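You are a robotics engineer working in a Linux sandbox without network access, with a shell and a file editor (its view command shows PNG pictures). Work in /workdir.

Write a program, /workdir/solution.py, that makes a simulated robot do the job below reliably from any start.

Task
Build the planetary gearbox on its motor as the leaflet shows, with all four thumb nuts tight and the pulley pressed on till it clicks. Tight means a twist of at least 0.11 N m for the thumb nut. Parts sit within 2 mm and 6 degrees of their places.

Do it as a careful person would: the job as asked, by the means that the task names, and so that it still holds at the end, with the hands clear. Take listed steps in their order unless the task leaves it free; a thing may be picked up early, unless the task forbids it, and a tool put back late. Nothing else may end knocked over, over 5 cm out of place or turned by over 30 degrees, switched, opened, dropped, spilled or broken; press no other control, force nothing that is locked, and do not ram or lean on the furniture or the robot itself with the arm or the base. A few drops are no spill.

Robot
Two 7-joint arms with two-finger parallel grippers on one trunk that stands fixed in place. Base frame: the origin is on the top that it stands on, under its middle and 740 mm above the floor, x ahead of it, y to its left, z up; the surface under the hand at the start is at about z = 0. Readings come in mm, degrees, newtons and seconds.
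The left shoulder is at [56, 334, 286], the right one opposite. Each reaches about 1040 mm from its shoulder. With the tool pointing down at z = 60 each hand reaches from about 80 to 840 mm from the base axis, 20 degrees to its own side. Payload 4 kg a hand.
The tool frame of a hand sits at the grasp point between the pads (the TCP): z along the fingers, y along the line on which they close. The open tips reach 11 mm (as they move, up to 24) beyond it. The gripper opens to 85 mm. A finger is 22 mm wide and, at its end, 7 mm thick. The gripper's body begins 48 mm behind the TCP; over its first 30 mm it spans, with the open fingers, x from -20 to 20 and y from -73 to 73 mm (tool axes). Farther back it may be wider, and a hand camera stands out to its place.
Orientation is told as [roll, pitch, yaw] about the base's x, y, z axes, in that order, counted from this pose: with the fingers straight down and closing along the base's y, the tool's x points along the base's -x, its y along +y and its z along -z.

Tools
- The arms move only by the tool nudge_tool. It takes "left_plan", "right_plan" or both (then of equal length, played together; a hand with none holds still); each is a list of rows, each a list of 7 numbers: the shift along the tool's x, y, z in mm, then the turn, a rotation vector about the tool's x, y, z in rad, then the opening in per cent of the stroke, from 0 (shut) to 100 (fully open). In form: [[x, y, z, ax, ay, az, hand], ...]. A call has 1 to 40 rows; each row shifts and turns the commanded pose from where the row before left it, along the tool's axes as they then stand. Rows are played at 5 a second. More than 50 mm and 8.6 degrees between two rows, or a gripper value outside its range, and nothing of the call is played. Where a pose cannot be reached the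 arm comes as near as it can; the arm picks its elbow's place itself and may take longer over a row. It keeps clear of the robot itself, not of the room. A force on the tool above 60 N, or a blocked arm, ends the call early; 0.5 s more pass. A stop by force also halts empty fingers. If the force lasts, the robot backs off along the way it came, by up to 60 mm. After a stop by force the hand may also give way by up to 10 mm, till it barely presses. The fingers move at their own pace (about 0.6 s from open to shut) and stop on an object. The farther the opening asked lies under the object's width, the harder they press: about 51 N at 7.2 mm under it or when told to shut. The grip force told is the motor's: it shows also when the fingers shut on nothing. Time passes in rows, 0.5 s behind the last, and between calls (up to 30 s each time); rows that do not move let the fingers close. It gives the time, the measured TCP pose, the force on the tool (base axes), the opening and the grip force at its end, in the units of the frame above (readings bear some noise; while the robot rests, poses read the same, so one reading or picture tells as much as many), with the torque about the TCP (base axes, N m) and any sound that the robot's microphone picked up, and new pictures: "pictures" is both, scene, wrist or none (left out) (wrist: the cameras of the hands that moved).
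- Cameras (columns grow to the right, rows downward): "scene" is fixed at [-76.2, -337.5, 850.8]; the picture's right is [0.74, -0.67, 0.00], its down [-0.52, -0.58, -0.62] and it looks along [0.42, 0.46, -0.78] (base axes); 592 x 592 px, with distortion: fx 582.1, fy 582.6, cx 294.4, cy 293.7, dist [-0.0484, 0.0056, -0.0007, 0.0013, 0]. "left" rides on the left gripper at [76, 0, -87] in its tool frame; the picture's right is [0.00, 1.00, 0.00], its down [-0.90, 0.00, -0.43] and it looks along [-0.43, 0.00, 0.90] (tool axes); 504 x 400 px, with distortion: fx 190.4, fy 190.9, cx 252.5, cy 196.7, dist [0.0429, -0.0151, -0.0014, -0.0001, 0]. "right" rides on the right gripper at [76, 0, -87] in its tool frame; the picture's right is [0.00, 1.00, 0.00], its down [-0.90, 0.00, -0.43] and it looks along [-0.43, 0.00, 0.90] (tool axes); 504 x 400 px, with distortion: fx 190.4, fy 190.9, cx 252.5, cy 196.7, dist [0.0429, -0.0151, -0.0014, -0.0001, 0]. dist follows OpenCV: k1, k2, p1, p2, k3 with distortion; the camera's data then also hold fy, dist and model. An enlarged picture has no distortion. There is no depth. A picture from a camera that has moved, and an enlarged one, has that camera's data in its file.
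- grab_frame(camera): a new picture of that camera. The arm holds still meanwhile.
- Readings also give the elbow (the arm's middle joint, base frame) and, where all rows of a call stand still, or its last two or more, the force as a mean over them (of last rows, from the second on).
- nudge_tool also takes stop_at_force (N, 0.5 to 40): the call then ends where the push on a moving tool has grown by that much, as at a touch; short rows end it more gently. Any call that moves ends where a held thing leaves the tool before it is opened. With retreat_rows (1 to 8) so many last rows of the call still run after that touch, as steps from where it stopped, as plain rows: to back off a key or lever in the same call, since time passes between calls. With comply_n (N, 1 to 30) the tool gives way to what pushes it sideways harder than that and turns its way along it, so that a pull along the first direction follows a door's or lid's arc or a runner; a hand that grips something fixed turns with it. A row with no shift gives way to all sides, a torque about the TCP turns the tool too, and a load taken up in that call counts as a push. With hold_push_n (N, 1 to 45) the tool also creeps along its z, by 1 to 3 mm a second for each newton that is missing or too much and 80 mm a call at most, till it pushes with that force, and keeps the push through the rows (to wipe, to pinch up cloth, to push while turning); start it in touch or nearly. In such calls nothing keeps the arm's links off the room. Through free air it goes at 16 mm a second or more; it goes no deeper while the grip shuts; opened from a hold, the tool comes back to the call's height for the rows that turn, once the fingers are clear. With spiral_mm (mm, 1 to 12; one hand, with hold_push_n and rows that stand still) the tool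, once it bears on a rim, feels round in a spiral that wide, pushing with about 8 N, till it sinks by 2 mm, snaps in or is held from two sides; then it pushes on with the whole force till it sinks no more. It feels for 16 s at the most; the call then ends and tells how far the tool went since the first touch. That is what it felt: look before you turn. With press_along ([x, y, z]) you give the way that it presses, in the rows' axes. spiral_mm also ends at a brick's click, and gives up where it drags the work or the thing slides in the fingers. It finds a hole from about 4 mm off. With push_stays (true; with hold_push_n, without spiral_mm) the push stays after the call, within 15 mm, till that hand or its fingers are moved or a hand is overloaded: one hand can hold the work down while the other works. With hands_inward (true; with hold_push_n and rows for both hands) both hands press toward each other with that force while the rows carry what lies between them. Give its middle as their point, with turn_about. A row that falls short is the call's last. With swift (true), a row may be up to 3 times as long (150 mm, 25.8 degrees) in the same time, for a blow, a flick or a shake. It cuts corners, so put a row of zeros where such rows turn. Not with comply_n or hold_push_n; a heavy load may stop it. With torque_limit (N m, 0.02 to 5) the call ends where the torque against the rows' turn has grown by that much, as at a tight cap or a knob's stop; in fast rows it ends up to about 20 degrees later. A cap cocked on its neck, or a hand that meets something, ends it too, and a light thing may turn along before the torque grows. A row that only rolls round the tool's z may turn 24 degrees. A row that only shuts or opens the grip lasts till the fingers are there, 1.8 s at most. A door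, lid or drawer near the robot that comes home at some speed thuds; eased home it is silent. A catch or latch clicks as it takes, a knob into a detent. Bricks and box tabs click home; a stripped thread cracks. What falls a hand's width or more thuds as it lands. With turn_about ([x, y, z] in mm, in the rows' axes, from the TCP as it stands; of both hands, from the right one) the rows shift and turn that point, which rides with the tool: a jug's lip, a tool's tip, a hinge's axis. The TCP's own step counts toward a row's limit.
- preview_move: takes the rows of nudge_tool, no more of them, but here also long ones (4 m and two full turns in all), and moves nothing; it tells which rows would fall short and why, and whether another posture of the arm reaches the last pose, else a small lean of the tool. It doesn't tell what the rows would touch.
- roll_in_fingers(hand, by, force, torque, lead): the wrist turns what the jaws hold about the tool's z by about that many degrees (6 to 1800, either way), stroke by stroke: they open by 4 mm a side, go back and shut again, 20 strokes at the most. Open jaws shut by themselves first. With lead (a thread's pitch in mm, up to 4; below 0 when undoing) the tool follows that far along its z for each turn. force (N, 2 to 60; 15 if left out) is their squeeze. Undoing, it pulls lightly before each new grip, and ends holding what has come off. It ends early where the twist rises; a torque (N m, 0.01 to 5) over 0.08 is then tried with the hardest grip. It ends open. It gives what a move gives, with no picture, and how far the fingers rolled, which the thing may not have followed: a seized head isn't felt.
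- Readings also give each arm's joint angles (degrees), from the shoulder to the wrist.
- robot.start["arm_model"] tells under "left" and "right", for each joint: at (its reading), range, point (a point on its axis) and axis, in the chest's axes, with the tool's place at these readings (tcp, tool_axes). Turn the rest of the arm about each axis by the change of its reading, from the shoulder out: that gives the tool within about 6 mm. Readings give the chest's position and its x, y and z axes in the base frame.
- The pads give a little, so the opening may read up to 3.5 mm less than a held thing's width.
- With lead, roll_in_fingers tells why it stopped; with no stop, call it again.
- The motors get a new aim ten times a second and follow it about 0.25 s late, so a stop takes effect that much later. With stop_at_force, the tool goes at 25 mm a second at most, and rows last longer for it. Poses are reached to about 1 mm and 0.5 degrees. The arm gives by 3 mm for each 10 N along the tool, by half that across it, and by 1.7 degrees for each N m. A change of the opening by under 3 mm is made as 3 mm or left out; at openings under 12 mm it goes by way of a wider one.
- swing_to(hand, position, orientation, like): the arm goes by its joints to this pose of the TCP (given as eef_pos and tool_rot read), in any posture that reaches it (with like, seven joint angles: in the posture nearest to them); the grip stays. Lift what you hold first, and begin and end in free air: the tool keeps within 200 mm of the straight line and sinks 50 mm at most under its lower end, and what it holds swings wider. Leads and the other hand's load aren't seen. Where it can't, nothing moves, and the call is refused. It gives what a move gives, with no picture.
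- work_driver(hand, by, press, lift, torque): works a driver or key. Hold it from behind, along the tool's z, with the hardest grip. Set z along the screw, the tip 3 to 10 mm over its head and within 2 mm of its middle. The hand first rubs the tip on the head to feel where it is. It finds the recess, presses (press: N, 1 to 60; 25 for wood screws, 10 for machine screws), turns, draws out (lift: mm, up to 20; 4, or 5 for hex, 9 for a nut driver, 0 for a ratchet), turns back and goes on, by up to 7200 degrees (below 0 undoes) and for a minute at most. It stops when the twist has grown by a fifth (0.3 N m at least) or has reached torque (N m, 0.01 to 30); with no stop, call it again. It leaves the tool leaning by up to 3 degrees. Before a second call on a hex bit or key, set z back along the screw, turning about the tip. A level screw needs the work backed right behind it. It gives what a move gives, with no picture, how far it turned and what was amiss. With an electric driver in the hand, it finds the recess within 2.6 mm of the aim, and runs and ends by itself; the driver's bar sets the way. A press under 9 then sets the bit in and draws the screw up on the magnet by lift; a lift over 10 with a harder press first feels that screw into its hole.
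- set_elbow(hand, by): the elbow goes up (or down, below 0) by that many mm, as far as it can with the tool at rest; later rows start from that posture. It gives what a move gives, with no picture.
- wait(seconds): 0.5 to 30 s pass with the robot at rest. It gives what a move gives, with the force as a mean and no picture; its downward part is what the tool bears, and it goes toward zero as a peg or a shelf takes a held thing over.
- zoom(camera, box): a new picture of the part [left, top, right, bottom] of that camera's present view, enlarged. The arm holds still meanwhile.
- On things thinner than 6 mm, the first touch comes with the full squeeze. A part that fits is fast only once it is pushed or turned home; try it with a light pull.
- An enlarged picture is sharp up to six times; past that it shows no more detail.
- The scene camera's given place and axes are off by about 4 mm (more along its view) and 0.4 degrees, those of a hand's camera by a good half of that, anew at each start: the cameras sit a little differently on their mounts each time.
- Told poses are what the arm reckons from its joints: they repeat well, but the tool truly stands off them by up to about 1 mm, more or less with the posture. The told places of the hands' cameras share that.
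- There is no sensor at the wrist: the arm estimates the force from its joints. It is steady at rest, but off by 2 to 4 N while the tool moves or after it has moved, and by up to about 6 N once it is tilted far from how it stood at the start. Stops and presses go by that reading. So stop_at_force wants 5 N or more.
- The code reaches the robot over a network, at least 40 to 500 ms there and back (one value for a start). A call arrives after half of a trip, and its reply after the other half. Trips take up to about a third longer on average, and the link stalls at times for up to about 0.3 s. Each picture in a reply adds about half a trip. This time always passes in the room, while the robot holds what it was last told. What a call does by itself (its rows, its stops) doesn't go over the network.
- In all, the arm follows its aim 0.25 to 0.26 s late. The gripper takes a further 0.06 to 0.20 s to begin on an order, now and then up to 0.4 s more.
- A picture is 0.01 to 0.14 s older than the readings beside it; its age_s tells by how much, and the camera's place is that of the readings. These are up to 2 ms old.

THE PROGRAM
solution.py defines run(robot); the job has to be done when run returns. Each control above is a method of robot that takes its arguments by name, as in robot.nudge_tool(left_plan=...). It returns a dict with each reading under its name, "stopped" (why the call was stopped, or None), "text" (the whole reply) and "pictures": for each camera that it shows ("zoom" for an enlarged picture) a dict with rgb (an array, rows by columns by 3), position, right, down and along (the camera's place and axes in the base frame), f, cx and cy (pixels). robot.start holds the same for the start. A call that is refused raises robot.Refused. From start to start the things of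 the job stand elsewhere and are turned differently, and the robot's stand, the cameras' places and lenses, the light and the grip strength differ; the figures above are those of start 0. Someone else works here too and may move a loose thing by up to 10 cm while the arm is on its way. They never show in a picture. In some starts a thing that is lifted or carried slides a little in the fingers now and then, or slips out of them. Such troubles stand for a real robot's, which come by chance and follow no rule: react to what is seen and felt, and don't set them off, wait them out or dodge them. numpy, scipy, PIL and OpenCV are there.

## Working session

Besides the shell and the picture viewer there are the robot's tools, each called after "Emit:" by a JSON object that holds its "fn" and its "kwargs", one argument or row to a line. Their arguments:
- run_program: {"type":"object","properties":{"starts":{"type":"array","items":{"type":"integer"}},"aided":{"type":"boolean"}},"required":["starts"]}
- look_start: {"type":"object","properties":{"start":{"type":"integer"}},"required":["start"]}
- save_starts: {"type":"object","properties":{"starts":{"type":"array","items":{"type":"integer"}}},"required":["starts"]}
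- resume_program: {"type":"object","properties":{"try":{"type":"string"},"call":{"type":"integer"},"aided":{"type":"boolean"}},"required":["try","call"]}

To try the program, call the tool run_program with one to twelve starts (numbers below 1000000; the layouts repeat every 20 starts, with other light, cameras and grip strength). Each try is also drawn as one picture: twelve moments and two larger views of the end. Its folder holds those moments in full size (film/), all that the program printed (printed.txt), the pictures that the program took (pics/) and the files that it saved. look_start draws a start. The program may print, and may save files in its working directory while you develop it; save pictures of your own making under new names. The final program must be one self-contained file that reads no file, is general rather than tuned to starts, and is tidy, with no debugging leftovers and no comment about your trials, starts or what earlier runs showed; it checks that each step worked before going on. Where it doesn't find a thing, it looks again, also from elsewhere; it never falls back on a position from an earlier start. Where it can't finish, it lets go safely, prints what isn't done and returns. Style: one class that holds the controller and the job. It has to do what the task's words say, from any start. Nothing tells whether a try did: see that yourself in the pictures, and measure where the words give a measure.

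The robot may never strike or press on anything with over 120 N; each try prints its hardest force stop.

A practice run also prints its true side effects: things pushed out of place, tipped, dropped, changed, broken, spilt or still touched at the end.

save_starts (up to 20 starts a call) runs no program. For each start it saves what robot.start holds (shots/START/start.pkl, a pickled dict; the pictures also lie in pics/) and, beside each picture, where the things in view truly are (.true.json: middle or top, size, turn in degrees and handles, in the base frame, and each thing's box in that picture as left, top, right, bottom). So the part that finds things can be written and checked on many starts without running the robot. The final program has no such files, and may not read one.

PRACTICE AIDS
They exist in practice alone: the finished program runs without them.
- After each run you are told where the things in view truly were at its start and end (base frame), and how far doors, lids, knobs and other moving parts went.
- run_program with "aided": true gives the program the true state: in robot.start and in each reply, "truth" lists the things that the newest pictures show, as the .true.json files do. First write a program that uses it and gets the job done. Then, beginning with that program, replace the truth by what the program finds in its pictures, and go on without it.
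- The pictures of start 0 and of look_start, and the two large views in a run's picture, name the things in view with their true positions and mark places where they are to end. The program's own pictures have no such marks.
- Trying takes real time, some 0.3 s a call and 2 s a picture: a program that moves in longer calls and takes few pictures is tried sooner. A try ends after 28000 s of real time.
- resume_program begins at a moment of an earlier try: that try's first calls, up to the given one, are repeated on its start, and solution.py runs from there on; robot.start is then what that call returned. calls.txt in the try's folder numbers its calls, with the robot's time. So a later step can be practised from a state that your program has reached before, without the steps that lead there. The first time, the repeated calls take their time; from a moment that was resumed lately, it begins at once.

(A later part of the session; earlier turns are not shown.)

```bash
cd /workdir/dev; ls; wc -l src/*; cat src/0_head.py src/1_motion.py
```

```text
base.py
cal13l.npy
cal13r.npy
debug.py
dims.py
fit0.py
geo.py
lib.py
m.png
mk.py
mont.py
src
sum.sh
t1.py
t10.py
t11.py
t12.py
t13.py
t14.py
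t2.py
t3.py
t4.py
t5.py
t6.py
t7.py
t8.py
t9.py
x1.py
  153 src/0_head.py
  227 src/1_motion.py
  255 src/2_vision.py
  199 src/3_look.py
  327 src/4_job.py
 1161 total
"""Builds the planetary gearbox on its motor, in the order of the leaflet.

Lengths are in mm and angles in degrees. A pose is a rotation R and a place t in the base
frame; a part's own frame has its origin in the middle of its underside.
"""
from types import SimpleNamespace as Record

import cv2
import numpy as np
from scipy import ndimage
from scipy.spatial.transform import Rotation

UP = np.array([0.0, 0.0, 1.0])
SIDE = {"left": 1, "right": -1}
DOWN = np.diag([-1.0, 1.0, -1.0])       # the tool's axes at roll, pitch and yaw 0


def turn(axis, angle):
    return Rotation.from_euler(axis, angle, degrees=True).as_matrix()


def wrap(angle, period=360):
    return (angle + period / 2) % period - period / 2


def yaw_of(R):
    return np.degrees(np.arctan2(R[1, 0] - R[0, 1], R[0, 0] + R[1, 1]))


def tilt_of(R):
    return np.degrees(np.arccos(np.clip(R[2, 2], -1, 1)))


def polar(radius, angle):
    angle = np.radians(angle)
    return np.stack([radius * np.cos(angle), radius * np.sin(angle)], -1)


def disc(radius):
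    size = 2 * int(round(radius)) + 1
    return cv2.getStructuringElement(cv2.MORPH_ELLIPSE, (size, size))


# A shape is a list of bodies: (is it cut away, its level outlines from the bottom up).

def lathe(profile, at=(0, 0), cut=False):
    n = int(np.clip(6 * max(r for r, _ in profile), 24, 96))
    return cut, [np.c_[polar(r, np.arange(n) * 360 / n) + at, np.full(n, z)] for r, z in profile]


def prism(outline, bottom, top, cut=False):
    return cut, [np.c_[outline, np.full(len(outline), z)] for z in (bottom, top)]


def slab(half_x, half_y, corner):
    inner = np.array([half_x - corner, half_y - corner])
    return np.concatenate([polar(corner, a + np.linspace(0, 90, 7)) + np.sign(polar(1, a + 45)) * inner
                           for a in (0, 90, 180, 270)])


def teeth(count, flank):
    """Outline of a gear from the radii and half widths along one tooth's flank."""
    tooth = [(r, -np.degrees(w / r)) for r, w in flank] + [(r, np.degrees(w / r)) for r, w in flank[::-1]]
    return np.array([polar(r, a + 360 * k / count) for k in range(count) for r, a in tooth])


STUDS = np.array([(24, 24), (-24, -24), (-24, 24), (24, -24)])
PINS = polar(15.75, np.array([0, 120, 240]))
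GEAR_BORE = lathe([(2.7, 0), (2.7, 16.3), (3.2, 16.8)], cut=True)
SHAPES = {
    "motor": [prism(slab(30, 52, 4), 0, 4), prism(slab(21, 21, 4), 4, 45), prism(slab(30, 30, 6), 45, 50),
              lathe([(8.3, 50), (8.3, 55.5), (7.8, 56)]), lathe([(2.4, 56), (2.4, 71.2), (1.4, 72.4)]),
              *[lathe([(2.5, 50), (2.5, 95), (1, 97)], at) for at in STUDS]],
    "sun": [prism(teeth(9, [(5.2, 1), (6.4, 1), (8, .15)]), .2, 9.6),
            lathe([(5.6, 10), (5.6, 16.4), (5.2, 16.8)]), GEAR_BORE],
    "carrier": [lathe([(21.5, 0), (21.5, 5.5)]), lathe([(8.8, 0), (8.8, 5.5)], cut=True),
                *[lathe([(2.5, 5.5), (2.5, 27), (1.5, 28)], at) for at in PINS]],
    "ring": [prism(slab(30, 30, 6), 0, 17), lathe([(26.5, 16), (26.5, 17)], cut=True),
             lathe([(23.3, 0), (23.3, 16)], cut=True),
             *[lathe([(2.75, 0), (2.75, 16), (3.7, 17)], at, True) for at in STUDS]],
    "planet": [prism(teeth(12, [(7.1, .6), (9, .6), (10.3, .2)]), 0, 9.6),
               lathe([(6.55, 10), (6.55, 16.4), (6.15, 16.8)]), GEAR_BORE],
    "plate": [lathe([(21.5, 0), (21.5, 5.5)]), lathe([(4, 5.5), (4, 32), (3, 33)]),
              *[lathe([(2.8, 0), (2.8, 5.5)], at, True) for at in PINS]],
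    "cover": [prism(slab(30, 30, 6), 0, 23), lathe([(8, 12), (8, 16)], cut=True),
              lathe([(12.2, 16), (12.2, 22.2), (13, 23)], cut=True),
              *[lathe([(2.8, 0), (2.8, 22.2), (3.65, 23)], at, True) for at in STUDS]],
    "bearing": [lathe([(12, 0), (12, 6.7), (11.7, 7)]), lathe([(10.5, 7)]), lathe([(6, 7)]),
                lathe([(4.2, 0), (4.2, 7)], cut=True)],
    "nut": [lathe([(9.85, 4), (9.85, 11.6), (9.3, 12.5)]), lathe([(3.3, 4), (3.3, 12.5)], cut=True)],
    "pulley": [lathe([(12.9, 2.1), (12.9, 2.8)]), lathe([(11.4, 2.8), (11.4, 17.3)]),
               lathe([(12.9, 17.3), (12.9, 18.1)])],
    "stand": [lathe([(26, 0), (26, 4)]), lathe([(8, 4), (8, 18)])],
    "finger": [prism(slab(11, 3.25, .5) + [0, 3.25], 0, 38), prism(slab(7.5, 6.6, .5) + [0, 6.6], 6, 44),
               prism(slab(19, 15, .5) + [0, 16], 44, 80)],
}

# Colours, as ranges of log(red / green), log(green / blue) and log brightness, less the table's.
RED = (.45, 9), (-9, .2), (-9, 9)
GREEN = (-9, -.35), (-.1, 9), (-9, 9)
BLUE = (-9, -.3), (-9, -.5), (-9, 9)
ORANGE = (.24, .7), (.3, 9), (-9, 9)
YELLOW = (-.15, .15), (.25, 9), (-9, 9)
BRASS = (-.15, .3), (.12, .75), (-9, 9)
GLARE = (-.35, .15), (-.45, .75), (.25, 9)
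PALE = (-.3, -.04), (-.45, -.11), (-.15, 9)
GREY = (-.4, -.03), (-.55, -.1), (-9, 9)
SLATE = (-.4, -.05), (-.55, -.12), (-9, -.3)
BLACK = (-.4, .15), (-.55, .1), (-9, -.9)

ANY = -9, 9


def table(fields, rows):
    return {name: Record(**dict(zip(fields.split(), values))) for name, *values in rows}


# count: how many there are; period: the turn that leaves it looking the same (0 if round);
# radius, height: its bulk; rest: how high it lies at the start; face: radius and height of a circle
# that bears its colour; eye: how much brighter its middle is than that; least: merit of a true find.
KINDS = table("count period radius height rest face eye least colours", [
    ("motor", 1, 180, 42, 97, 0, (20, 50), ANY, .35, [GREY, BLACK]),
    ("sun", 1, 40, 8.4, 17, 0, (4.5, 17), ANY, .28, [YELLOW]),
    ("carrier", 1, 120, 21.5, 28, 0, (19.5, 5.5), ANY, .3, [BLUE]),
    ("ring", 1, 90, 34, 17, 0, (28.5, 17), ANY, .3, [PALE]),
    ("planet", 3, 30, 10.6, 17, 0, (5, 17), ANY, .2, [RED]),
    ("plate", 1, 120, 21.5, 33, 0, (10, 5.5), ANY, .3, [GREEN]),
    ("cover", 1, 90, 34, 23, 0, (22, 23), ANY, .25, [ORANGE]),
    ("bearing", 1, 0, 12, 7, 11, (8.2, 7), (.3, 9), .22, [SLATE, BLACK]),
    ("nut", 4, 0, 10, 12.5, 0, (6.5, 12.5), ANY, .42, [BRASS, GLARE]),
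    ("pulley", 1, 0, 13, 18.1, 0, (8.2, 18.1), (-.3, .3), .48, [SLATE, BLACK])])

# width: what the jaws hold, with the finger tips low above the part's underside; bulk: its widest;
# every: the steps in which the jaws can be turned round it; entry, stop, seat: how high its underside
# is when it first meets the gearbox, when it slides on no farther, and when it is home;
# push: the force that it may take; play: the turn by which it is tried again where it doesn't go on.
GRIPS = table("width low bulk every entry stop seat push play", [
    ("sun", 11.2, 11, 16, 5, 72.4, 56, 56, 20, 0),
    ("carrier", 43, 1, 43, 5, 73, 50, 50, 11, 0),
    ("ring", 60, 4, 60, 90, 97, 50, 50, 12, .8),
    ("planet", 13, 12, 20.6, 2.5, 78, 56, 56, 18, 7),
    ("plate", 8, 14, 43, 5, 78, 73, 73, 12, 2),
    ("cover", 60, 7, 60, 90, 106, 67, 67, 12, .8),
    ("bearing", 24, 1, 24, 5, 106, 96, 83, 22, 0),
    ("nut", 20, 4, 20, 5, 97, 94.5, 90, 9, 0),
    ("pulley", 26, 1.5, 26, 5, 106, 96, 90, 20, 0)])

# Where a part meets a rim it is tried again, shifted along the tool's x and y and turned by its play.
TRIES = [(0, 0, 0), (.8, 0, 1), (-.8, 0, -1), (0, .8, -1), (0, -.8, 1), (1.6, 0, 0), (-1.6, 0, 0), (0, 0, 2), (0, 0, -2)]

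CRUISE = 190                            # the tool's height on its way between two places
MAP_CELL = 4                            # the map of the table top that is free of tall things
MAP_X, MAP_Y = np.arange(-200, 800, MAP_CELL), np.arange(-800, 800, MAP_CELL)


class Gearbox:
    """Controller and job: finds the parts, then takes and seats them one by one."""

    def __init__(self, robot):
        self.robot, self.reply = robot, robot.start
        self.models = {name: self.make_model(bodies) for name, bodies in SHAPES.items()}
        self.aim = {hand: self.tool(hand) for hand in SIDE}
        self.opening = {hand: min(85, self.reply[hand + "_width"]) for hand in SIDE}
        self.camera = {}
        for hand in SIDE:
            picture = self.reply["pictures"][hand]
            self.camera[hand] = Record(**vars(self.within(self.tool(hand), self.camera_pose(picture))),
                                       f=picture["f"], centre=np.array([picture["cx"], picture["cy"]]),
                                       size=np.array(picture["rgb"].shape[1::-1]), error=np.zeros(6), looks=1)
        self.motor = None               # as the survey saw it
        self.motor_for = {}             # as each hand reckons it
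        self.loose, self.fixed = [], []
        self.built = []                 # in the motor's frame
        self.held = None                # in the frame of the working hand
        self.working = None
        self.clicked = False
        self.open_map = np.zeros((len(MAP_X), len(MAP_Y)), bool)
        self.room = None

    def note(self, *words):
        print(*words)

    # ------------------------------------------------------------------ poses and moves

    @staticmethod
    def onto(frame, thing):
        """A thing's pose, given in a frame, in that frame's parent."""
        return Record(**{**vars(thing), "R": frame.R @ thing.R, "t": frame.t + frame.R @ thing.t})

    @staticmethod
    def within(frame, thing):
        return Record(**{**vars(thing), "R": frame.R.T @ thing.R, "t": (thing.t - frame.t) @ frame.R})

    @staticmethod
    def raised(pose, by):
        return Record(**{**vars(pose), "t": pose.t + by * UP})

    @staticmethod
    def pointing(heading, tilt=0):
        """The tool's axes, fingers down, with its camera toward a heading and tilted up."""
        return turn("z", heading) @ np.diag([1.0, -1, -1]) @ turn("y", tilt)

    @staticmethod
    def tip(width):
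        """How far the finger tips reach beyond the TCP at an opening."""
        return np.sqrt(57.15 ** 2 - (width / 2 - 5.7) ** 2) - 32.9

    def tool(self, hand):
        return Record(R=turn("xyz", self.reply[hand + "_tool_rot"]) @ DOWN, t=np.array(self.reply[hand + "_eef_pos"]))

    def fingers(self, hand):
        width = self.reply[hand + "_width"]
        return [self.onto(self.tool(hand), Record(kind="finger", R=np.diag([-side, side, -1.0]),
                                                  t=np.array([0, side * width / 2, self.tip(width)])))
                for side in (1, -1)]

    @staticmethod
    def joints(hand, pose):
        """Joint angles for a pose with the elbow straight above the arm's line, or None."""
        side, upper, fore = SIDE[hand], 420.8, 314.4
        wrist = pose.t - 309.5 * pose.R[:, 2] - [60, 330 * side, 286]
        span = np.linalg.norm(wrist)
        bend = (span ** 2 - upper ** 2 - fore ** 2) / (2 * upper * fore)
        if abs(bend) > 1:
            return None
        elbow, swing = np.arccos(bend), np.degrees(np.arctan2(wrist[1], wrist[0]))
        shoulder = np.degrees(np.arccos(wrist[2] / span) - np.arctan2(fore * np.sin(elbow), upper + fore * bend))
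        forearm = turn("z", swing) @ turn("y", shoulder + np.degrees(elbow))
        rest = forearm.T @ pose.R @ turn("z", 180)
        a, b, c = np.degrees([np.arctan2(rest[1, 2], rest[0, 2]), np.arccos(np.clip(rest[2, 2], -1, 1)),
                              np.arctan2(rest[2, 1], -rest[2, 0])])
        return np.array([-side * swing, shoulder, 0, np.degrees(elbow), side * a, b, side * c])

    def rows(self, hand, pose, step):
        """Rows that lead straight from the commanded pose to another."""
        start = self.aim[hand]
        twist = Rotation.from_matrix(start.R.T @ pose.R).as_rotvec()
        n = int(max(1, np.ceil(np.linalg.norm(pose.t - start.t) / step), np.ceil(np.linalg.norm(twist) / .1)))
        return [[*map(float, (pose.t - start.t) / n @ start.R @ Rotation.from_rotvec(twist * i / n).as_matrix()),
                 *map(float, twist / n), self.opening[hand] / .85] for i in range(n)]

    def arrived(self, hand, pose):
        """Tells whether a move ended at its pose; breaks off where the held part is gone."""
        reached = not self.reply["stopped"] and np.linalg.norm(self.tool(hand).t - pose.t) < 35
        self.aim[hand] = pose if reached else self.tool(hand)
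        self.clicked |= "snap" in self.reply.get("heard", "")
        if self.held and hand == self.working and self.reply[hand + "_width"] < self.held.width - 3.5:
            self.held = None
            raise InterruptedError("the part has left the fingers")
        return reached

    def play(self, hand, rows, pose, **options):
        """Plays rows that should end at a pose, and tells whether they did."""
        for i in range(0, len(rows), 40):
            self.reply = self.robot.nudge_tool(**{hand + "_plan": rows[i:i + 40]}, **options)
            if self.reply["stopped"]:
                break
        return self.arrived(hand, pose)

    def move(self, hand, pose, step=25, **options):
        return self.play(hand, self.rows(hand, pose, step), pose, **options)

    def stay(self, hand, rows=1, **options):
        return self.play(hand, [[0, 0, 0, 0, 0, 0, self.opening[hand] / .85]] * rows, self.aim[hand], **options)

    def grip(self, hand, opening):
        self.opening[hand] = float(np.clip(opening, 0, 85))
        self.stay(hand, 2)
        return self.reply[hand + "_width"]

    def rise(self, hand, height=CRUISE, **options):
        """Straight up to a height, unless the tool is there already."""
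        lack = height - self.aim[hand].t[2]
        return lack < 1 or self.move(hand, self.raised(self.aim[hand], lack), **options)

    def swing(self, hand, pose):
        """Goes by the joints to a pose in free air."""
        joints = self.joints(hand, pose)
        if joints is None:
            return False
        try:
            self.reply = self.robot.swing_to(
                hand=hand, position=pose.t.tolist(), like=np.clip(joints, -175, 175).tolist(),
                orientation=Rotation.from_matrix(pose.R @ DOWN).as_euler("xyz", degrees=True).tolist())
        except self.robot.Refused:
            return False
        return self.arrived(hand, pose)

    def park(self, hand):
        self.rise(hand)
        self.swing(hand, Record(R=self.pointing(0), t=np.array([170.0, 320 * SIDE[hand], 450])))
        if self.working == hand:
            self.working = None

    def travel(self, hand, pose, height=CRUISE):
        """Brings the tool above a pose, with the other arm out of the way."""
        if self.working not in (hand, None):
            self.park(self.working)
        self.working = hand
        above = self.raised(pose, max(0, height - pose.t[2]))
        now = self.aim[hand]
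        if np.linalg.norm((now.t - above.t)[:2]) < 15 and tilt_of(now.R.T @ pose.R) < 5 \
                and abs(yaw_of(now.R.T @ pose.R)) < 10:
            return self.move(hand, above)
        self.rise(hand)
        return self.swing(hand, above)

    # ------------------------------------------------------------------ room for the hand

    def hand_points(self, opening, width):
        """Points on the hand in the tool's frame, and how far each should keep from things."""
        half, tip = opening / 2, self.tip(width)
        boxes = [((-11, 11), (half, half + 6.5), (tip - 38, tip), 2.8, 0),
                 ((-7.5, 7.5), (half + 6.5, half + 13.2), (tip - 44, tip - 6), 3.8, 0),
                 ((-20, 20), (half + 12, half + 31), (-60, tip - 44), 10, 2),
                 ((-20, 20), (0, 73), (-100, -60), 15, 4),
                 ((-54, 38), (0, 38), (-135, -82), 19, 4),
                 ((61, 105), (0, 22), (-121, -77), 15, 4),
                 ((-46, 80), (0, 46), (-172, -135), 25, 4),
                 ((-42, 42), (0, 42), (-350, -172), 30, 6)]
        points = []
        for *spans, step, margin in boxes:
            grid = np.stack(np.meshgrid(*(np.linspace(a, b, 1 + int(np.ceil((b - a) / step))) for a, b in spans)), -1)
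            grid = grid.reshape(-1, 3)
            on_edge = np.isclose(grid[:, :, None], spans).any(2).sum(1) >= 2
            points.append(np.c_[grid, np.full(len(grid), margin)][on_edge | (grid[:, 2] == spans[2][1])])
        points = np.concatenate(points)
        points = np.r_[points, points * [1, -1, 1, 1]]
        return points[:, :3], points[:, 3]

    def blocks(self, things):
        """Upright blocks that bound some things: middle, half sizes, radius, top and yaw."""
        return np.array([[*(thing.t + thing.R @ [x, y, 0])[:2], half_x, half_y, radius, thing.t[2] + top, yaw_of(thing.R)]
                         for thing in things for x, y, half_x, half_y, radius, top in self.models[thing.kind].blocks])

    def robot_blocks(self, hand):
        """The trunk, the arms' feet and the parked hand, each with a margin round it."""
        side = SIDE[hand]
        posts = [(0, 0, 46, 100), (45, 0, 27, 112), (-10, 0, 27, 140), (-35, 0, 22, 240), (-70, 0, 35, 900),
                 (60, 330 * side, 46, 330), (60, -330 * side, 46, 900), (170, -320 * side, 75, 900)]
        return np.array([[x, y, 999, 999, r + 14, top + 14, 0] for x, y, r, top in posts])

    @staticmethod
    def distance(points, blocks, stretch=1):
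        """Each point's distance from the nearest block, with heights stretched."""
        dx, dy = points[:, :1] - blocks[:, 0], points[:, 1:2] - blocks[:, 1]
        cos, sin = polar(1, blocks[:, 6]).T
        level = np.maximum(np.maximum(abs(dx * cos + dy * sin) - blocks[:, 2], abs(dy * cos - dx * sin) - blocks[:, 3]),
                           np.hypot(dx, dy) - blocks[:, 4])
        return np.maximum(level, stretch * (points[:, 2:] - blocks[:, 5])).min(1)

    def clearance(self, pose, hand_points, blocks):
        """The least room that the hand has at a pose, and on its way down there."""
        points, margins = hand_points
        points = points @ pose.R.T + pose.t
        near = blocks[np.linalg.norm(blocks[:, :2] - pose.t[:2], axis=1) - blocks[:, 4] < 120 + 5 * tilt_of(DOWN @ pose.R)]
        stretch = np.where(margins > 0, 1, 6)[:, None]                      # finger tips may come low
        room = self.distance(points, near, stretch) if len(near) else np.full(len(points), 99.0)
        room = np.where(margins > 0, np.minimum(room, points[:, 2]), room)
        under = points[:, :2] - .5 * points[:, 2:] * self.motor.R[:2, 0]     # the leaflet leans back
        cells = np.clip(np.rint((under - [MAP_X[0], MAP_Y[0]]) / MAP_CELL).astype(int), 0, np.array(self.room.shape) - 1)
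        return (np.minimum(room, self.room[cells[:, 0], cells[:, 1]]) - margins).min()

    def strain(self, hand, pose):
        """How awkward the arm is at a pose and above it; infinite where it cannot get there."""
        worst = 0
        for lift in (0, 45, max(0, CRUISE - pose.t[2])):
            joints = self.joints(hand, self.raised(pose, lift))
            if joints is None or (abs(joints) > [120, 120, 1, 142, 100, 113, 160]).any() or joints[3] < 25 \
                    or joints[5] < 10:
                return np.inf
            worst = max(worst, (joints[6] / 130) ** 4 + (max(0, joints[3] - 132) / 10) ** 2
                        + (max(0, 70 - joints[3]) / 25) ** 2 + (max(0, joints[0] * -1 - 25) / 25) ** 2)
        return worst

    def cost(self, hand, pose, hand_points, blocks):
        strain = self.strain(hand, pose)
        if strain == np.inf:
            return strain
        return strain + 12 * np.exp(-max(self.clearance(pose, hand_points, blocks), -20) / 2)
```

```bash
cd /workdir/dev; cat src/2_vision.py
```

```text
    # ------------------------------------------------------------------ shapes in pictures

    @staticmethod
    def make_model(bodies):
        """A shape's edge points and walls, blocks that bound it, and voxels that tell what it hides."""
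        corners = np.concatenate([outline for _, outlines in bodies for outline in outlines])
        low = corners.min(0) - 1
        voxels = np.zeros(np.ceil(2 * (corners.max(0) + 1 - low)).astype(int)[::-1], np.uint8)
        levels = low[2] + np.arange(len(voxels)) / 2
        points, tangents, walls, blocks = [], [], [], []
        for cut, outlines in bodies:
            for lower, upper in zip(outlines, outlines[1:]):
                bottom, top = lower[0, 2], upper[0, 2]
                for k in np.flatnonzero((levels > bottom - .01) & (levels < top + .01)):
                    section = lower + (upper - lower) * (levels[k] - bottom) / (top - bottom) - low
                    cv2.fillPoly(voxels[k], [np.rint(32 * section[:, :2]).astype(np.int32)], int(not cut), shift=4)
                if top - bottom > 2 and not cut:
                    walls.append((lower, upper))
            if not cut:
                flat = np.concatenate(outlines)[:, :2]
                middle = (flat.min(0) + flat.max(0)) / 2
                reach = np.linalg.norm(flat - middle, axis=1).max()
                blocks.append([*middle, *np.ptp(flat, axis=0) / 2, reach, outlines[-1][0, 2]])
            for outline in outlines:
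                for start, step in zip(outline, np.roll(outline, -1, 0) - outline):
                    n = max(1, round(np.linalg.norm(step)))
                    points += [start + step * (i + .5) / n for i in range(n)]
                    tangents += [step / np.linalg.norm(step)] * n
        return Record(points=np.array(points), tangents=np.array(tangents), walls=walls, blocks=blocks,
                      low=low, solid=ndimage.binary_erosion(voxels))

    def hides(self, thing, points, eye):
        """Which of the points the thing hides from the eye."""
        model = self.models[thing.kind]
        points, eye = (points - thing.t) @ thing.R, (eye - thing.t) @ thing.R
        rays = (eye - points) / np.linalg.norm(eye - points, axis=1, keepdims=True)
        steps = np.r_[np.arange(.6, 8, .6), np.arange(8, 90, 1.5)]
        cells = np.rint(2 * (points[:, None] + rays[:, None] * steps[:, None] - model.low)).astype(int)
        cells = np.clip(cells, 0, np.array(model.solid.shape[::-1]) - 1)
        return model.solid[cells[..., 2], cells[..., 1], cells[..., 0]].any(1)

    def edges(self, view, thing, others=()):
        """The thing's edges and silhouettes that show in a view: points, their pixels and normals."""
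        model, eye = self.models[thing.kind], (view.t - thing.t) @ thing.R
        points, tangents = [model.points], [model.tangents]
        for lower, upper in model.walls:
            facing = (np.cross(np.roll(lower, -1, 0) - lower, upper - lower) * (eye - lower)).sum(1) > 0
            for i in np.flatnonzero(facing != np.roll(facing, 1)):
                length = np.linalg.norm(upper[i] - lower[i])
                along, steps = (upper[i] - lower[i]) / length, np.arange(.7, length - .5)
                points.append(lower[i] + along * steps[:, None])
                tangents.append(np.tile(along, (len(steps), 1)))
        points, tangents = np.concatenate(points) @ thing.R.T + thing.t, np.concatenate(tangents) @ thing.R.T
        for screen in (thing, *others):
            shown = ~self.hides(screen, points, view.t)
            points, tangents = points[shown], tangents[shown]
        pixels = self.project(view, points)
        along = self.project(view, points + .01 * tangents) - pixels
        return points, pixels, along[:, ::-1] * [1, -1] / (np.linalg.norm(along, axis=1, keepdims=True) + 1e-12)

    @staticmethod
    def project(view, points):
        seen = (points - view.t) @ view.R
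        return view.centre + view.f * seen[..., :2] / np.maximum(seen[..., 2:], 1e-3)

    @staticmethod
    def on_level(view, pixel, height):
        ray = view.R @ np.r_[(np.asarray(pixel) - view.centre) / view.f, 1]
        return view.t + ray * (height - view.t[2]) / ray[2]

    @staticmethod
    def make_view(rgb, R, t, f, centre):
        """A pinhole picture with the products of its colour gradients."""
        smooth = cv2.GaussianBlur(np.log(rgb.astype(np.float32) + 25), (0, 0), 1.0)
        dx, dy = cv2.Sobel(smooth, -1, 1, 0, scale=1 / 8), cv2.Sobel(smooth, -1, 0, 1, scale=1 / 8)
        tensor = np.dstack([(dx * dx).sum(2), (dy * dy).sum(2), (dx * dy).sum(2)])
        return Record(rgb=rgb, R=R, t=t, f=f, centre=np.array(centre, float), tensor=tensor)

    def match_edges(self, view, thing, others, reach):
        """For each edge point: how many pixels off the picture's edge lies, how sure that is,
        and by how many pixels the point moves per mm."""
        points, pixels, n = self.edges(view, thing, others)
        if len(points) < 10:
            return np.zeros((1, 3)), np.zeros(1), np.zeros(1), np.zeros((1, 3))
        steps = np.arange(-reach - 1, reach + 1.01, .5)
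        spots = (pixels[:, None] + n[:, None] * steps[:, None]).astype(np.float32)
        xx, yy, xy = np.moveaxis(cv2.remap(view.tensor, spots[..., 0], spots[..., 1], cv2.INTER_LINEAR), 2, 0)
        across = xx * n[:, :1] ** 2 + yy * n[:, 1:] ** 2 + 2 * xy * n[:, :1] * n[:, 1:]
        edge = np.sqrt(np.maximum(2 * across - xx - yy, 0))
        inner = edge[:, 2:-2]
        peak = (inner >= edge[:, 1:-3]) & (inner > edge[:, 3:-1]) & (inner > edge[:, :-4]) & (inner > edge[:, 4:])
        merit = peak * inner / (inner + .03) * np.exp(-.5 * (steps[2:-2] / (.7 * reach)) ** 2)
        best, rows = merit.argmax(1) + 2, np.arange(len(merit))
        before, top, after = (edge[rows, best + k] for k in (-2, 0, 2))
        offsets = steps[best] + np.clip((before - after) / np.minimum(2 * (before - 2 * top + after), -1e-9), -.5, .5)
        weights = (merit.max(1) > 0) * top ** 2 / (top ** 2 + .02 ** 2)
        seen = (points - view.t) @ view.R
        slopes = np.c_[n, -(n * seen[:, :2]).sum(1) / seen[:, 2]] * view.f / seen[:, 2:] @ view.R.T
        return points, offsets, weights, slopes

    @staticmethod
    def solve(jacobian, offsets, weights, reach, so_far, sigma):
        """One robust least-squares step for unknowns that are expected within sigma of zero."""
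        step = np.zeros(len(sigma))
        for _ in range(4):
            trust = weights / (1 + (3 * (offsets - jacobian @ step) / reach) ** 2) / 4
            step = np.linalg.solve(jacobian.T @ (jacobian * trust[:, None]) + np.diag(sigma ** -2.0),
                                   jacobian.T @ (trust * offsets) - so_far / sigma ** 2)
        return step

    def refine(self, view, thing, others=(), shift=5, rise=.3, lean=.01, spin=10, reaches=(6, 4, 3, 2, 2)):
        """The thing, moved till its edges lie on the picture's; score is the share of them that do."""
        fit, moved = Record(kind=thing.kind, R=thing.R, t=thing.t), np.zeros(6)
        sigma = np.r_[shift, shift, rise, np.radians([lean, lean, spin if KINDS[thing.kind].period else .01])]
        for reach in reaches:
            points, offsets, weights, slopes = self.match_edges(view, fit, others, reach)
            jacobian = np.c_[slopes, np.cross(points - fit.t, slopes)]
            step = self.solve(jacobian, offsets, weights, reach, moved, sigma)
            moved += step
            fit.t, fit.R = fit.t + step[:3], Rotation.from_rotvec(step[3:]).as_matrix() @ fit.R
            fit.score = np.mean(weights * (abs(offsets - jacobian @ step) < 1.2))
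        return fit

    def search(self, view, thing, others=(), reach=10, spins=(0,)):
        """The thing at the level place within reach, and at the turn, that suit the picture best."""
        scale = view.f / ((thing.t - view.t) @ view.R[:, 2])
        shrink = 2 if scale > 2.5 else 1
        xx, yy, xy = np.moveaxis(cv2.GaussianBlur(view.tensor, (0, 0), shrink / 2), 2, 0)
        field = (np.dstack([xx - yy, 2 * xy]) / (xx + yy + .015 ** 2)[..., None])[::shrink, ::shrink]
        pad, best = int(reach * scale / shrink) + 1, (-np.inf, thing)
        for spin in spins:
            trial = Record(kind=thing.kind, R=turn("z", spin) @ thing.R, t=thing.t)
            points, pixels, n = self.edges(view, trial, others)
            if len(points) < 10:
                continue
            cells = np.rint(pixels / shrink).astype(int)
            low, size = cells.min(0), np.ptp(cells, axis=0) + 1
            if size.max() > 1000:
                continue
            pattern = np.zeros((size[1], size[0], 2), np.float32)
            np.add.at(pattern, tuple((cells - low).T[::-1]), np.c_[n[:, 0] ** 2 - n[:, 1] ** 2, 2 * n.prod(1)])
            window = cv2.warpAffine(field, np.c_[np.eye(2), pad - low], tuple(map(int, size + 2 * pad)))
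            _, score, _, place = cv2.minMaxLoc(cv2.matchTemplate(window, pattern, cv2.TM_CCORR) / len(points))
            if score > best[0]:
                middle = points.mean(0)
                pixel = self.project(view, middle) + shrink * (np.array(place) - pad)
                trial.t = trial.t + self.on_level(view, pixel, middle[2]) - middle
                best = score, trial
        return best[1]

    def locate(self, view, thing, others=(), reach=10, **freedom):
        """Finds a thing near where it is thought to be, whatever its turn."""
        kind = KINDS[thing.kind]
        spins = np.arange(0, kind.period, min(kind.period / 6, 8)) if kind.period else (0,)
        found = self.search(view, thing, others, reach, spins)
        return self.refine(view, found, others, reaches=(4, 3, 2, 2), **freedom)

    # ------------------------------------------------------------------ finding the parts

    @staticmethod
    def tones(rgb):
        red, green, blue = np.moveaxis(np.log(rgb.astype(np.float32) + 8), -1, 0)
        return np.stack([red - green, green - blue, (red + green + blue) / 3], -1)

    def table_tone(self, rgb):
        """The commonest warm tone of a picture, which is the wood's."""
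        tones = self.tones(cv2.blur(rgb, (5, 5))[::4, ::4]).reshape(-1, 3)
        tones = tones[tones[:, 2] > 3.6]
        counts, reds, yellows = np.histogram2d(tones[:, 0], tones[:, 1], 50, [(-.1, .4), (-.1, .65)])
        warmth = np.clip((reds[:-1, None] + yellows[:-1]) / .3, .05, 1) ** 2
        i, j = np.unravel_index((ndimage.gaussian_filter(counts, 1.5) * warmth).argmax(), counts.shape)
        near = (abs(tones[:, :2] - [reds[i], yellows[j]]) < .06).all(1)
        return np.median(tones[near], 0) if near.any() else np.zeros(3)

    def from_above(self, views, low, high, scale):
        """Pictures taken from one place, redrawn as one plan of the table between two corners."""
        eye = views[0].t
        x, y = np.meshgrid(np.arange(low[0], high[0], scale), np.arange(high[1], low[1], -scale))
        rgb, tones, seen = np.zeros(x.shape + (3,), np.uint8), np.zeros(x.shape + (3,), np.float32), x != x
        for view in views:
            pixels = self.project(view, np.dstack([x, y, 0 * x])).astype(np.float32)
            inside = ((pixels > 1) & (pixels < np.array(view.rgb.shape[1::-1]) - 2)).all(2)
            rgb[inside] = cv2.remap(view.rgb, pixels[..., 0], pixels[..., 1], cv2.INTER_LINEAR)[inside]
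            tones[inside] = self.tones(rgb[inside]) - self.table_tone(view.rgb)
            seen |= inside
        centre = (eye[0] - low[0]) / scale, (high[1] - eye[1]) / scale
        plan = self.make_view(rgb, np.diag([1.0, -1, -1]), eye, eye[2] / scale, centre)
        tones = cv2.GaussianBlur(tones, (0, 0), 1)

        table = seen & (abs(tones) < [.09, .14, .9]).all(2)
        sums = cv2.resize(np.dstack([tones * table[..., None], table]), None, fx=scale / 8, fy=scale / 8,
                          interpolation=cv2.INTER_AREA)
        sums = cv2.resize(cv2.GaussianBlur(sums, (0, 0), 3), x.shape[::-1])
        plan.tones = tones - sums[..., :3] / (sums[..., 3:] + .01)

        table = seen & (abs(plan.tones) < [.07, .1, .7]).all(2)
        pieces, _ = ndimage.label(cv2.morphologyEx(table.astype(np.uint8), cv2.MORPH_OPEN, disc(3 / scale)))
        table = (pieces > 0) & (np.bincount(pieces.ravel()) * scale ** 2 > 1500)[pieces]
        deep = ndimage.distance_transform_edt(~table) * scale > 48
        plan.open = seen & (ndimage.distance_transform_edt(~deep) * scale > 48 if deep.any() else True)
        plan.scale = scale
        return plan

    def silhouette(self, view, thing):
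        pixels = np.rint(self.edges(view, thing)[1]).astype(np.int32)
        mask = np.zeros(view.rgb.shape[:2], np.uint8)
        return cv2.fillConvexPoly(mask, cv2.convexHull(pixels), 1) > 0 if len(pixels) > 2 else mask > 0

    @staticmethod
    def tinted(tones, name):
        boxes = np.array(KINDS[name].colours)
        return np.any([((tones > box[:, 0]) & (tones < box[:, 1])).all(-1) for box in boxes], 0)

    def sample(self, view, picture, thing, radius, height):
        """A picture's values on a circle round the thing's axis."""
        circle = np.c_[polar(radius, np.arange(0, 360, 15)), np.full(24, height)]
        pixels = self.project(view, circle @ thing.R.T + thing.t).astype(np.float32)
        return cv2.remap(picture, pixels[None, :, 0], pixels[None, :, 1], cv2.INTER_NEAREST)[0]

    def candidates(self, plan, name, free):
        """Fits of one kind of part to the patches of its colour, with a merit from shape and colour."""
        kind, found = KINDS[name], []
        tinted = (free & self.tinted(plan.tones, name)).astype(np.float32)
        size = kind.radius / plan.scale
        share = cv2.GaussianBlur(tinted, (0, 0), .6 * size)
        peaks, count = ndimage.label((share == ndimage.maximum_filter(share, int(size))) & (share > .14))
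        for row, column in ndimage.center_of_mass(peaks > 0, peaks, range(1, count + 1)):
            place = self.on_level(plan, (column, row), kind.rest + min(kind.height, 60) / 2)
            guess = Record(kind=name, R=np.eye(3), t=np.r_[place[:2], kind.rest])
            thing = self.locate(plan, guess, reach=.6 * kind.radius + 3)
            body = self.silhouette(plan, thing).astype(np.uint8)
            eye = np.subtract(*(np.median(self.sample(plan, plan.tones, thing, r, kind.face[1])[:, 2])
                                for r in (3, kind.face[0])))
            if body.any() and kind.eye[0] < eye < kind.eye[1]:
                inner, outer = (cv2.dilate(body, disc(r / plan.scale)) > 0 for r in (2, 5))
                spill = tinted[outer & ~inner].sum() / max(1, (outer & ~inner).sum())
                thing.merit = thing.score * self.sample(plan, tinted, thing, *kind.face).mean() * (1 - spill)
                found.append(thing)
        return found

    def detect(self, plan, known):
        """The parts that stand upright in a plan of the table, large ones first."""
        free, found = plan.open.copy(), []
        for thing in known:
            free &= ~self.silhouette(plan, thing)
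        for names in (["cover", "carrier", "plate", "planet"], ["ring"] if self.motor else ["motor", "ring"],
                      ["nut", "sun", "pulley", "bearing"]):
            fits = [thing for name in names for thing in self.candidates(plan, name, free)]
            for thing in sorted(fits, key=lambda fit: -fit.merit):
                body = self.silhouette(plan, thing)
                if thing.merit > KINDS[thing.kind].least and free[body].mean() > .5:
                    free &= cv2.dilate(body.astype(np.uint8), disc(2 / plan.scale)) == 0
                    found.append(thing)
        return found
```

```bash
cd /workdir/dev; cat src/3_look.py
```

```text
    # ------------------------------------------------------------------ looking

    @staticmethod
    def camera_pose(picture):
        axes = np.c_[picture["right"], picture["down"], picture["along"]]
        return Record(R=Rotation.from_matrix(axes).as_matrix(), t=np.array(picture["position"], float))

    def zoom(self, hand, box):
        picture = self.robot.zoom(camera=hand, box=[int(round(side)) for side in box])["pictures"]["zoom"]
        camera, told = self.camera[hand], self.camera_pose(picture)
        view = self.make_view(picture["rgb"], told.R, told.t, picture["f"], (picture["cx"], picture["cy"]))
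        camera.looks += 1
        camera.t = camera.t + (self.within(self.tool(hand), told).t - camera.t) / camera.looks
        view.told, view.tool = told, Record(R=told.R @ camera.R.T, t=told.t - told.R @ camera.R.T @ camera.t)
        return self.mount(view, camera.error)

    @staticmethod
    def mount(view, error):
        """Corrects a view for how its camera sits off the told place."""
        view.t = view.told.t + view.told.R @ error[:3]
        view.R = view.told.R @ Rotation.from_rotvec(error[3:]).as_matrix()
        return view

    def look(self, hand, point, radius):
        """An enlarged picture of what lies within a radius of a point."""
        camera = self.onto(self.tool(hand), self.camera[hand])
        half = camera.f * radius / max(50, (point - camera.t) @ camera.R[:, 2])
        half = np.clip(half, 33, 195) * np.array([504 / 396, 1])
        middle = np.clip(self.project(camera, point), half, camera.size - half)
        return self.zoom(hand, [*(middle - half), *(middle + half)])

    def assembly(self, hand):
        motor = self.motor_for.get(hand, self.motor)
        return [motor] + [self.onto(motor, part) for part in self.built]

    def take_stock(self, hand, views, low, high, scale):
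        """Renews the list of loose parts from pictures of the table between two corners."""
        plan = self.from_above(views, low, high, scale)
        known = self.fingers(hand) + (self.assembly(hand) if self.motor else [])
        found = self.detect(plan, known)
        shown = plan.open.copy()
        for thing in known:
            shown &= ~self.silhouette(plan, thing)
        for thing in list(self.loose):
            twins = [new for new in found if new.kind == thing.kind and np.linalg.norm(new.t - thing.t) < 15]
            body = self.silhouette(plan, thing)
            well_seen = body.any() and shown[body].mean() > .9 and not body[[0, -1]].any() and not body[:, [0, -1]].any()
            if twins and not well_seen:
                found = [new for new in found if new is not twins[0]]
            elif twins or well_seen and scale < 1:
                self.loose = [other for other in self.loose if other is not thing]
        self.loose += found
        return plan

    def survey(self, hand, x, y):
        """Looks over the table from high up; also maps where nothing tall stands."""
        if not self.swing(hand, Record(R=self.pointing(0), t=np.array([x, y, 380.0]))):
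            return
        views = [self.zoom(hand, box) for box in
                 ([248, 0, 456, 163], [52, 0, 260, 163], [248, 135, 416, 267], [92, 135, 260, 267])]
        plan = self.take_stock(hand, views, (x - 350, y - 450), (x + 280, y + 450), 1)
        pixels = self.project(plan, np.stack(np.meshgrid(MAP_X, MAP_Y, 0, indexing="ij"), -1)[:, :, 0])
        self.open_map |= cv2.remap(plan.open.astype(np.uint8), pixels.astype(np.float32), None, cv2.INTER_NEAREST) > 0
        free = self.open_map | (MAP_X < 170)[:, None]
        self.room = MAP_CELL * (ndimage.distance_transform_edt(free) - ndimage.distance_transform_edt(~free))

    def scan(self, hand, point, radius=130):
        """Takes stock of the parts round a point that the camera overlooks."""
        view = self.look(hand, np.r_[point[:2], 0], radius)
        self.take_stock(hand, [view], point[:2] - 1.3 * radius, point[:2] + 1.3 * radius, .6)

    def find_motor(self):
        """Surveys the table with both hands and sets the motor's frame, its x away from the robot."""
        hands = sorted(SIDE, key=lambda hand: SIDE[hand] * self.tool(hand).t[1])
        for hand in hands:
            self.rise(hand, 390)
        for x, y in ((280, 220), (340, 150), (230, 150)):
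            for hand in hands:
                self.survey(hand, x, y * SIDE[hand])
            if all(sum(thing.kind == name for thing in self.loose) >= kind.count for name, kind in KINDS.items()):
                break
        for hand in hands:
            self.park(hand)
        motors = [thing for thing in self.loose if thing.kind == "motor"]
        if not motors:
            raise RuntimeError("the motor is nowhere to be seen")
        self.motor = max(motors, key=lambda thing: thing.merit)
        self.motor.R = turn("z", wrap(yaw_of(self.motor.R), 180))
        self.loose = [thing for thing in self.loose if thing.kind != "motor"]
        self.fixed = [Record(kind="stand", R=np.eye(3), t=thing.t * [1, 1, 0])
                      for thing in self.loose if thing.kind == "bearing"]

    def calibrate(self, hand):
        """Looks at the motor from several sides and solves for its place and the camera's mount."""
        outward = np.degrees(np.arctan2(self.motor.t[1] - 330 * SIDE[hand], self.motor.t[0] - 60))
        motor, views = Record(kind="motor", R=self.motor.R, t=self.motor.t), []
        for side, height in ((-130, CRUISE), (-45, 145), (45, CRUISE), (130, 145)):
            pose = Record(R=self.pointing(outward + side), t=np.r_[motor.t[:2] - polar(12, outward + side), height])
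            if self.travel(hand, pose) and (height == CRUISE or self.move(hand, pose)):
                view = self.look(hand, motor.t + 55 * UP, 58)
                view.others = self.fingers(hand)
                view.motor = self.refine(view, self.search(view, motor, view.others, 15), view.others, rise=3)
                views.append(view)
        views = [view for view in views if view.motor.score > .25]
        if len(views) < 3:
            raise RuntimeError("the motor cannot be made out from nearby")
        motor.t = np.mean([view.motor.t for view in views], 0) * [1, 1, 0]
        solved, sigma = np.zeros(10), np.array([20, 20, .3, .1, 3, 3, 3, .005, .005, .005])
        for i, reach in enumerate((3, 3, 8, 6, 4, 3, 3, 2, 2)):
            rows = []
            for view in views:
                points, offsets, weights, slopes = self.match_edges(view, view.motor if i < 2 else motor, view.others, reach)
                if i < 2:
                    here = self.within(view.motor, Record(R=np.eye(3), t=points)).t @ motor.R.T + motor.t
                    offsets, points = offsets + ((points - here) * slopes).sum(1), here
                rows.append(np.c_[slopes, np.cross(points - motor.t, slopes)[:, 2], -slopes @ view.told.R,
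                                  -np.cross(points - view.t, slopes) @ view.told.R, offsets, weights])
            rows = np.concatenate(rows)
            step = self.solve(rows[:, :10], rows[:, 10], rows[:, 11], 99 if i < 2 else reach, solved, sigma)
            solved += step
            motor.t, motor.R = motor.t + step[:3], turn("z", np.degrees(step[3])) @ motor.R
            for view in views:
                before = Record(R=view.R, t=view.t)
                self.mount(view, solved[4:])
                view.motor = self.onto(view, self.within(before, view.motor))
        self.camera[hand].error, self.motor_for[hand] = solved[4:], motor
        return views

    def check(self, hand, part, reach):
        """Takes a close look at a loose part; tells whether it stands about where it was thought to."""
        kind, others = KINDS[part.kind], self.fingers(hand) + self.assembly(hand)
        view = self.look(hand, part.t + kind.height / 2 * UP, kind.radius + reach + 12)
        fit = self.locate(view, part, others, reach, rise=.1)
        tones = self.tones(cv2.blur(view.rgb, (3, 3))) - self.table_tone(view.rgb)
        tint = self.tinted(self.sample(view, tones, fit, *kind.face), part.kind).mean()
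        spill = (self.sample(view, tones, fit, kind.radius + 1.7, kind.height)[:, 1] > .25).mean()
        self.note("check", part.kind, fit.t, yaw_of(fit.R), fit.score, tint, "spill", spill)
        if fit.score < .25 or tint < .3:
            return False
        part.t = np.r_[fit.t[:2], part.t[2]]
        part.R = turn("z", yaw_of(part.R) + wrap(yaw_of(fit.R) - yaw_of(part.R), kind.period or 360))
        return True

    def check_hold(self, hand):
        """Measures how the part sits in the fingers; tells whether it is still there."""
        kind, others = KINDS[self.held.kind], self.fingers(hand)
        view = self.look(hand, self.onto(self.tool(hand), self.held).t + kind.height / 4 * UP, max(kind.radius + 12, 40))
        tool = view.tool
        part = self.onto(tool, self.held)
        fit = self.refine(view, self.search(view, part, others, 4), others, shift=2, rise=.2, lean=.5, spin=5)
        free = self.refine(view, fit, others, shift=5, rise=5, lean=5, spin=5)
        self.note("hold", part.kind, "moved", (fit.t - part.t) @ tool.R, "tilt", tilt_of(fit.R), "spin", yaw_of(fit.R @ part.R.T), fit.score,
                  "| free", (free.t - part.t) @ tool.R, tilt_of(free.R), free.score)
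        fit = self.within(tool, fit)
        self.held.R, self.held.t = fit.R, fit.t * [1, 0, 1]
        return fit.score > .2

    def view_gearbox(self, hand):
        """A picture of the gearbox, and the motor as it shows there."""
        motor, *built = self.assembly(hand)
        view = self.look(hand, motor.t + 75 * UP, 52)
        return view, self.refine(view, motor, self.fingers(hand) + built, shift=.5, rise=.1, spin=.3, reaches=(4, 3, 2))

    def inspect(self, hand, goal):
        """Where a part that should sit at a goal truly is, in the motor's frame; it may be stuck higher up."""
        (view, motor), kind = self.view_gearbox(hand), KINDS[goal.kind]
        others, fits = self.fingers(hand) + self.assembly(hand), []
        spins = np.arange(-kind.period / 2, kind.period / 2, 5) if 0 < kind.period < 90 else (0,)
        for height in np.arange(goal.t[2], GRIPS[goal.kind].entry + 4, 6):
            part = self.raised(self.onto(motor, goal), height - goal.t[2])
            found = self.search(view, part, others, 3, spins)
            ray = found.t + kind.face[1] * UP - view.t
            found.t = found.t + ray * ((part.t - found.t)[:2] @ ray[:2]) / (ray[:2] @ ray[:2] + 20)
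            fits.append(self.within(motor, self.refine(view, found, others, shift=.5, rise=2, lean=1.5)))
        self.note("   fits", [(round(float(fit.t[2]), 1), round(float(fit.score), 2)) for fit in fits])
        return max(fits, key=lambda fit: fit.score)

    def measure(self, part):
        """Measures afresh the place and turn of a part that is built in, and returns the picture."""
        hand = self.working
        view, motor = self.view_gearbox(hand)
        others = self.fingers(hand) + [motor] + [self.onto(motor, other) for other in self.built if other is not part]
        fit = self.within(motor, self.refine(view, self.onto(motor, part), others, shift=.7, rise=.05, spin=4))
        self.note("measure", part.kind, fit.t, yaw_of(fit.R), fit.score)
        if fit.score > .3:
            part.R, part.t = fit.R, fit.t
        return view, motor

    def tooth_phase(self, ring):
        """The direction of one of the ring gear's teeth, from the stripes that they make."""
        (view, motor), angles = self.measure(ring), np.arange(0, 360, 1.0)
        circle = (np.c_[polar(24.8, angles), np.full(360, 16.5)] + ring.t) @ motor.R.T + motor.t
        pixels = self.project(view, circle).astype(np.float32)
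        shade = cv2.remap(self.tones(view.rgb)[..., 2], pixels[None, :, 0], pixels[None, :, 1], cv2.INTER_LINEAR)[0]
        stripes = np.clip(shade - ndimage.uniform_filter1d(shade, 11, mode="wrap"), -.2, .2)
        wave = (stripes * np.exp(33j * np.radians(angles))).mean()
        self.note("ring teeth", np.degrees(np.angle(wave)) / 33, abs(wave))
        return np.degrees(np.angle(wave)) / 33
```

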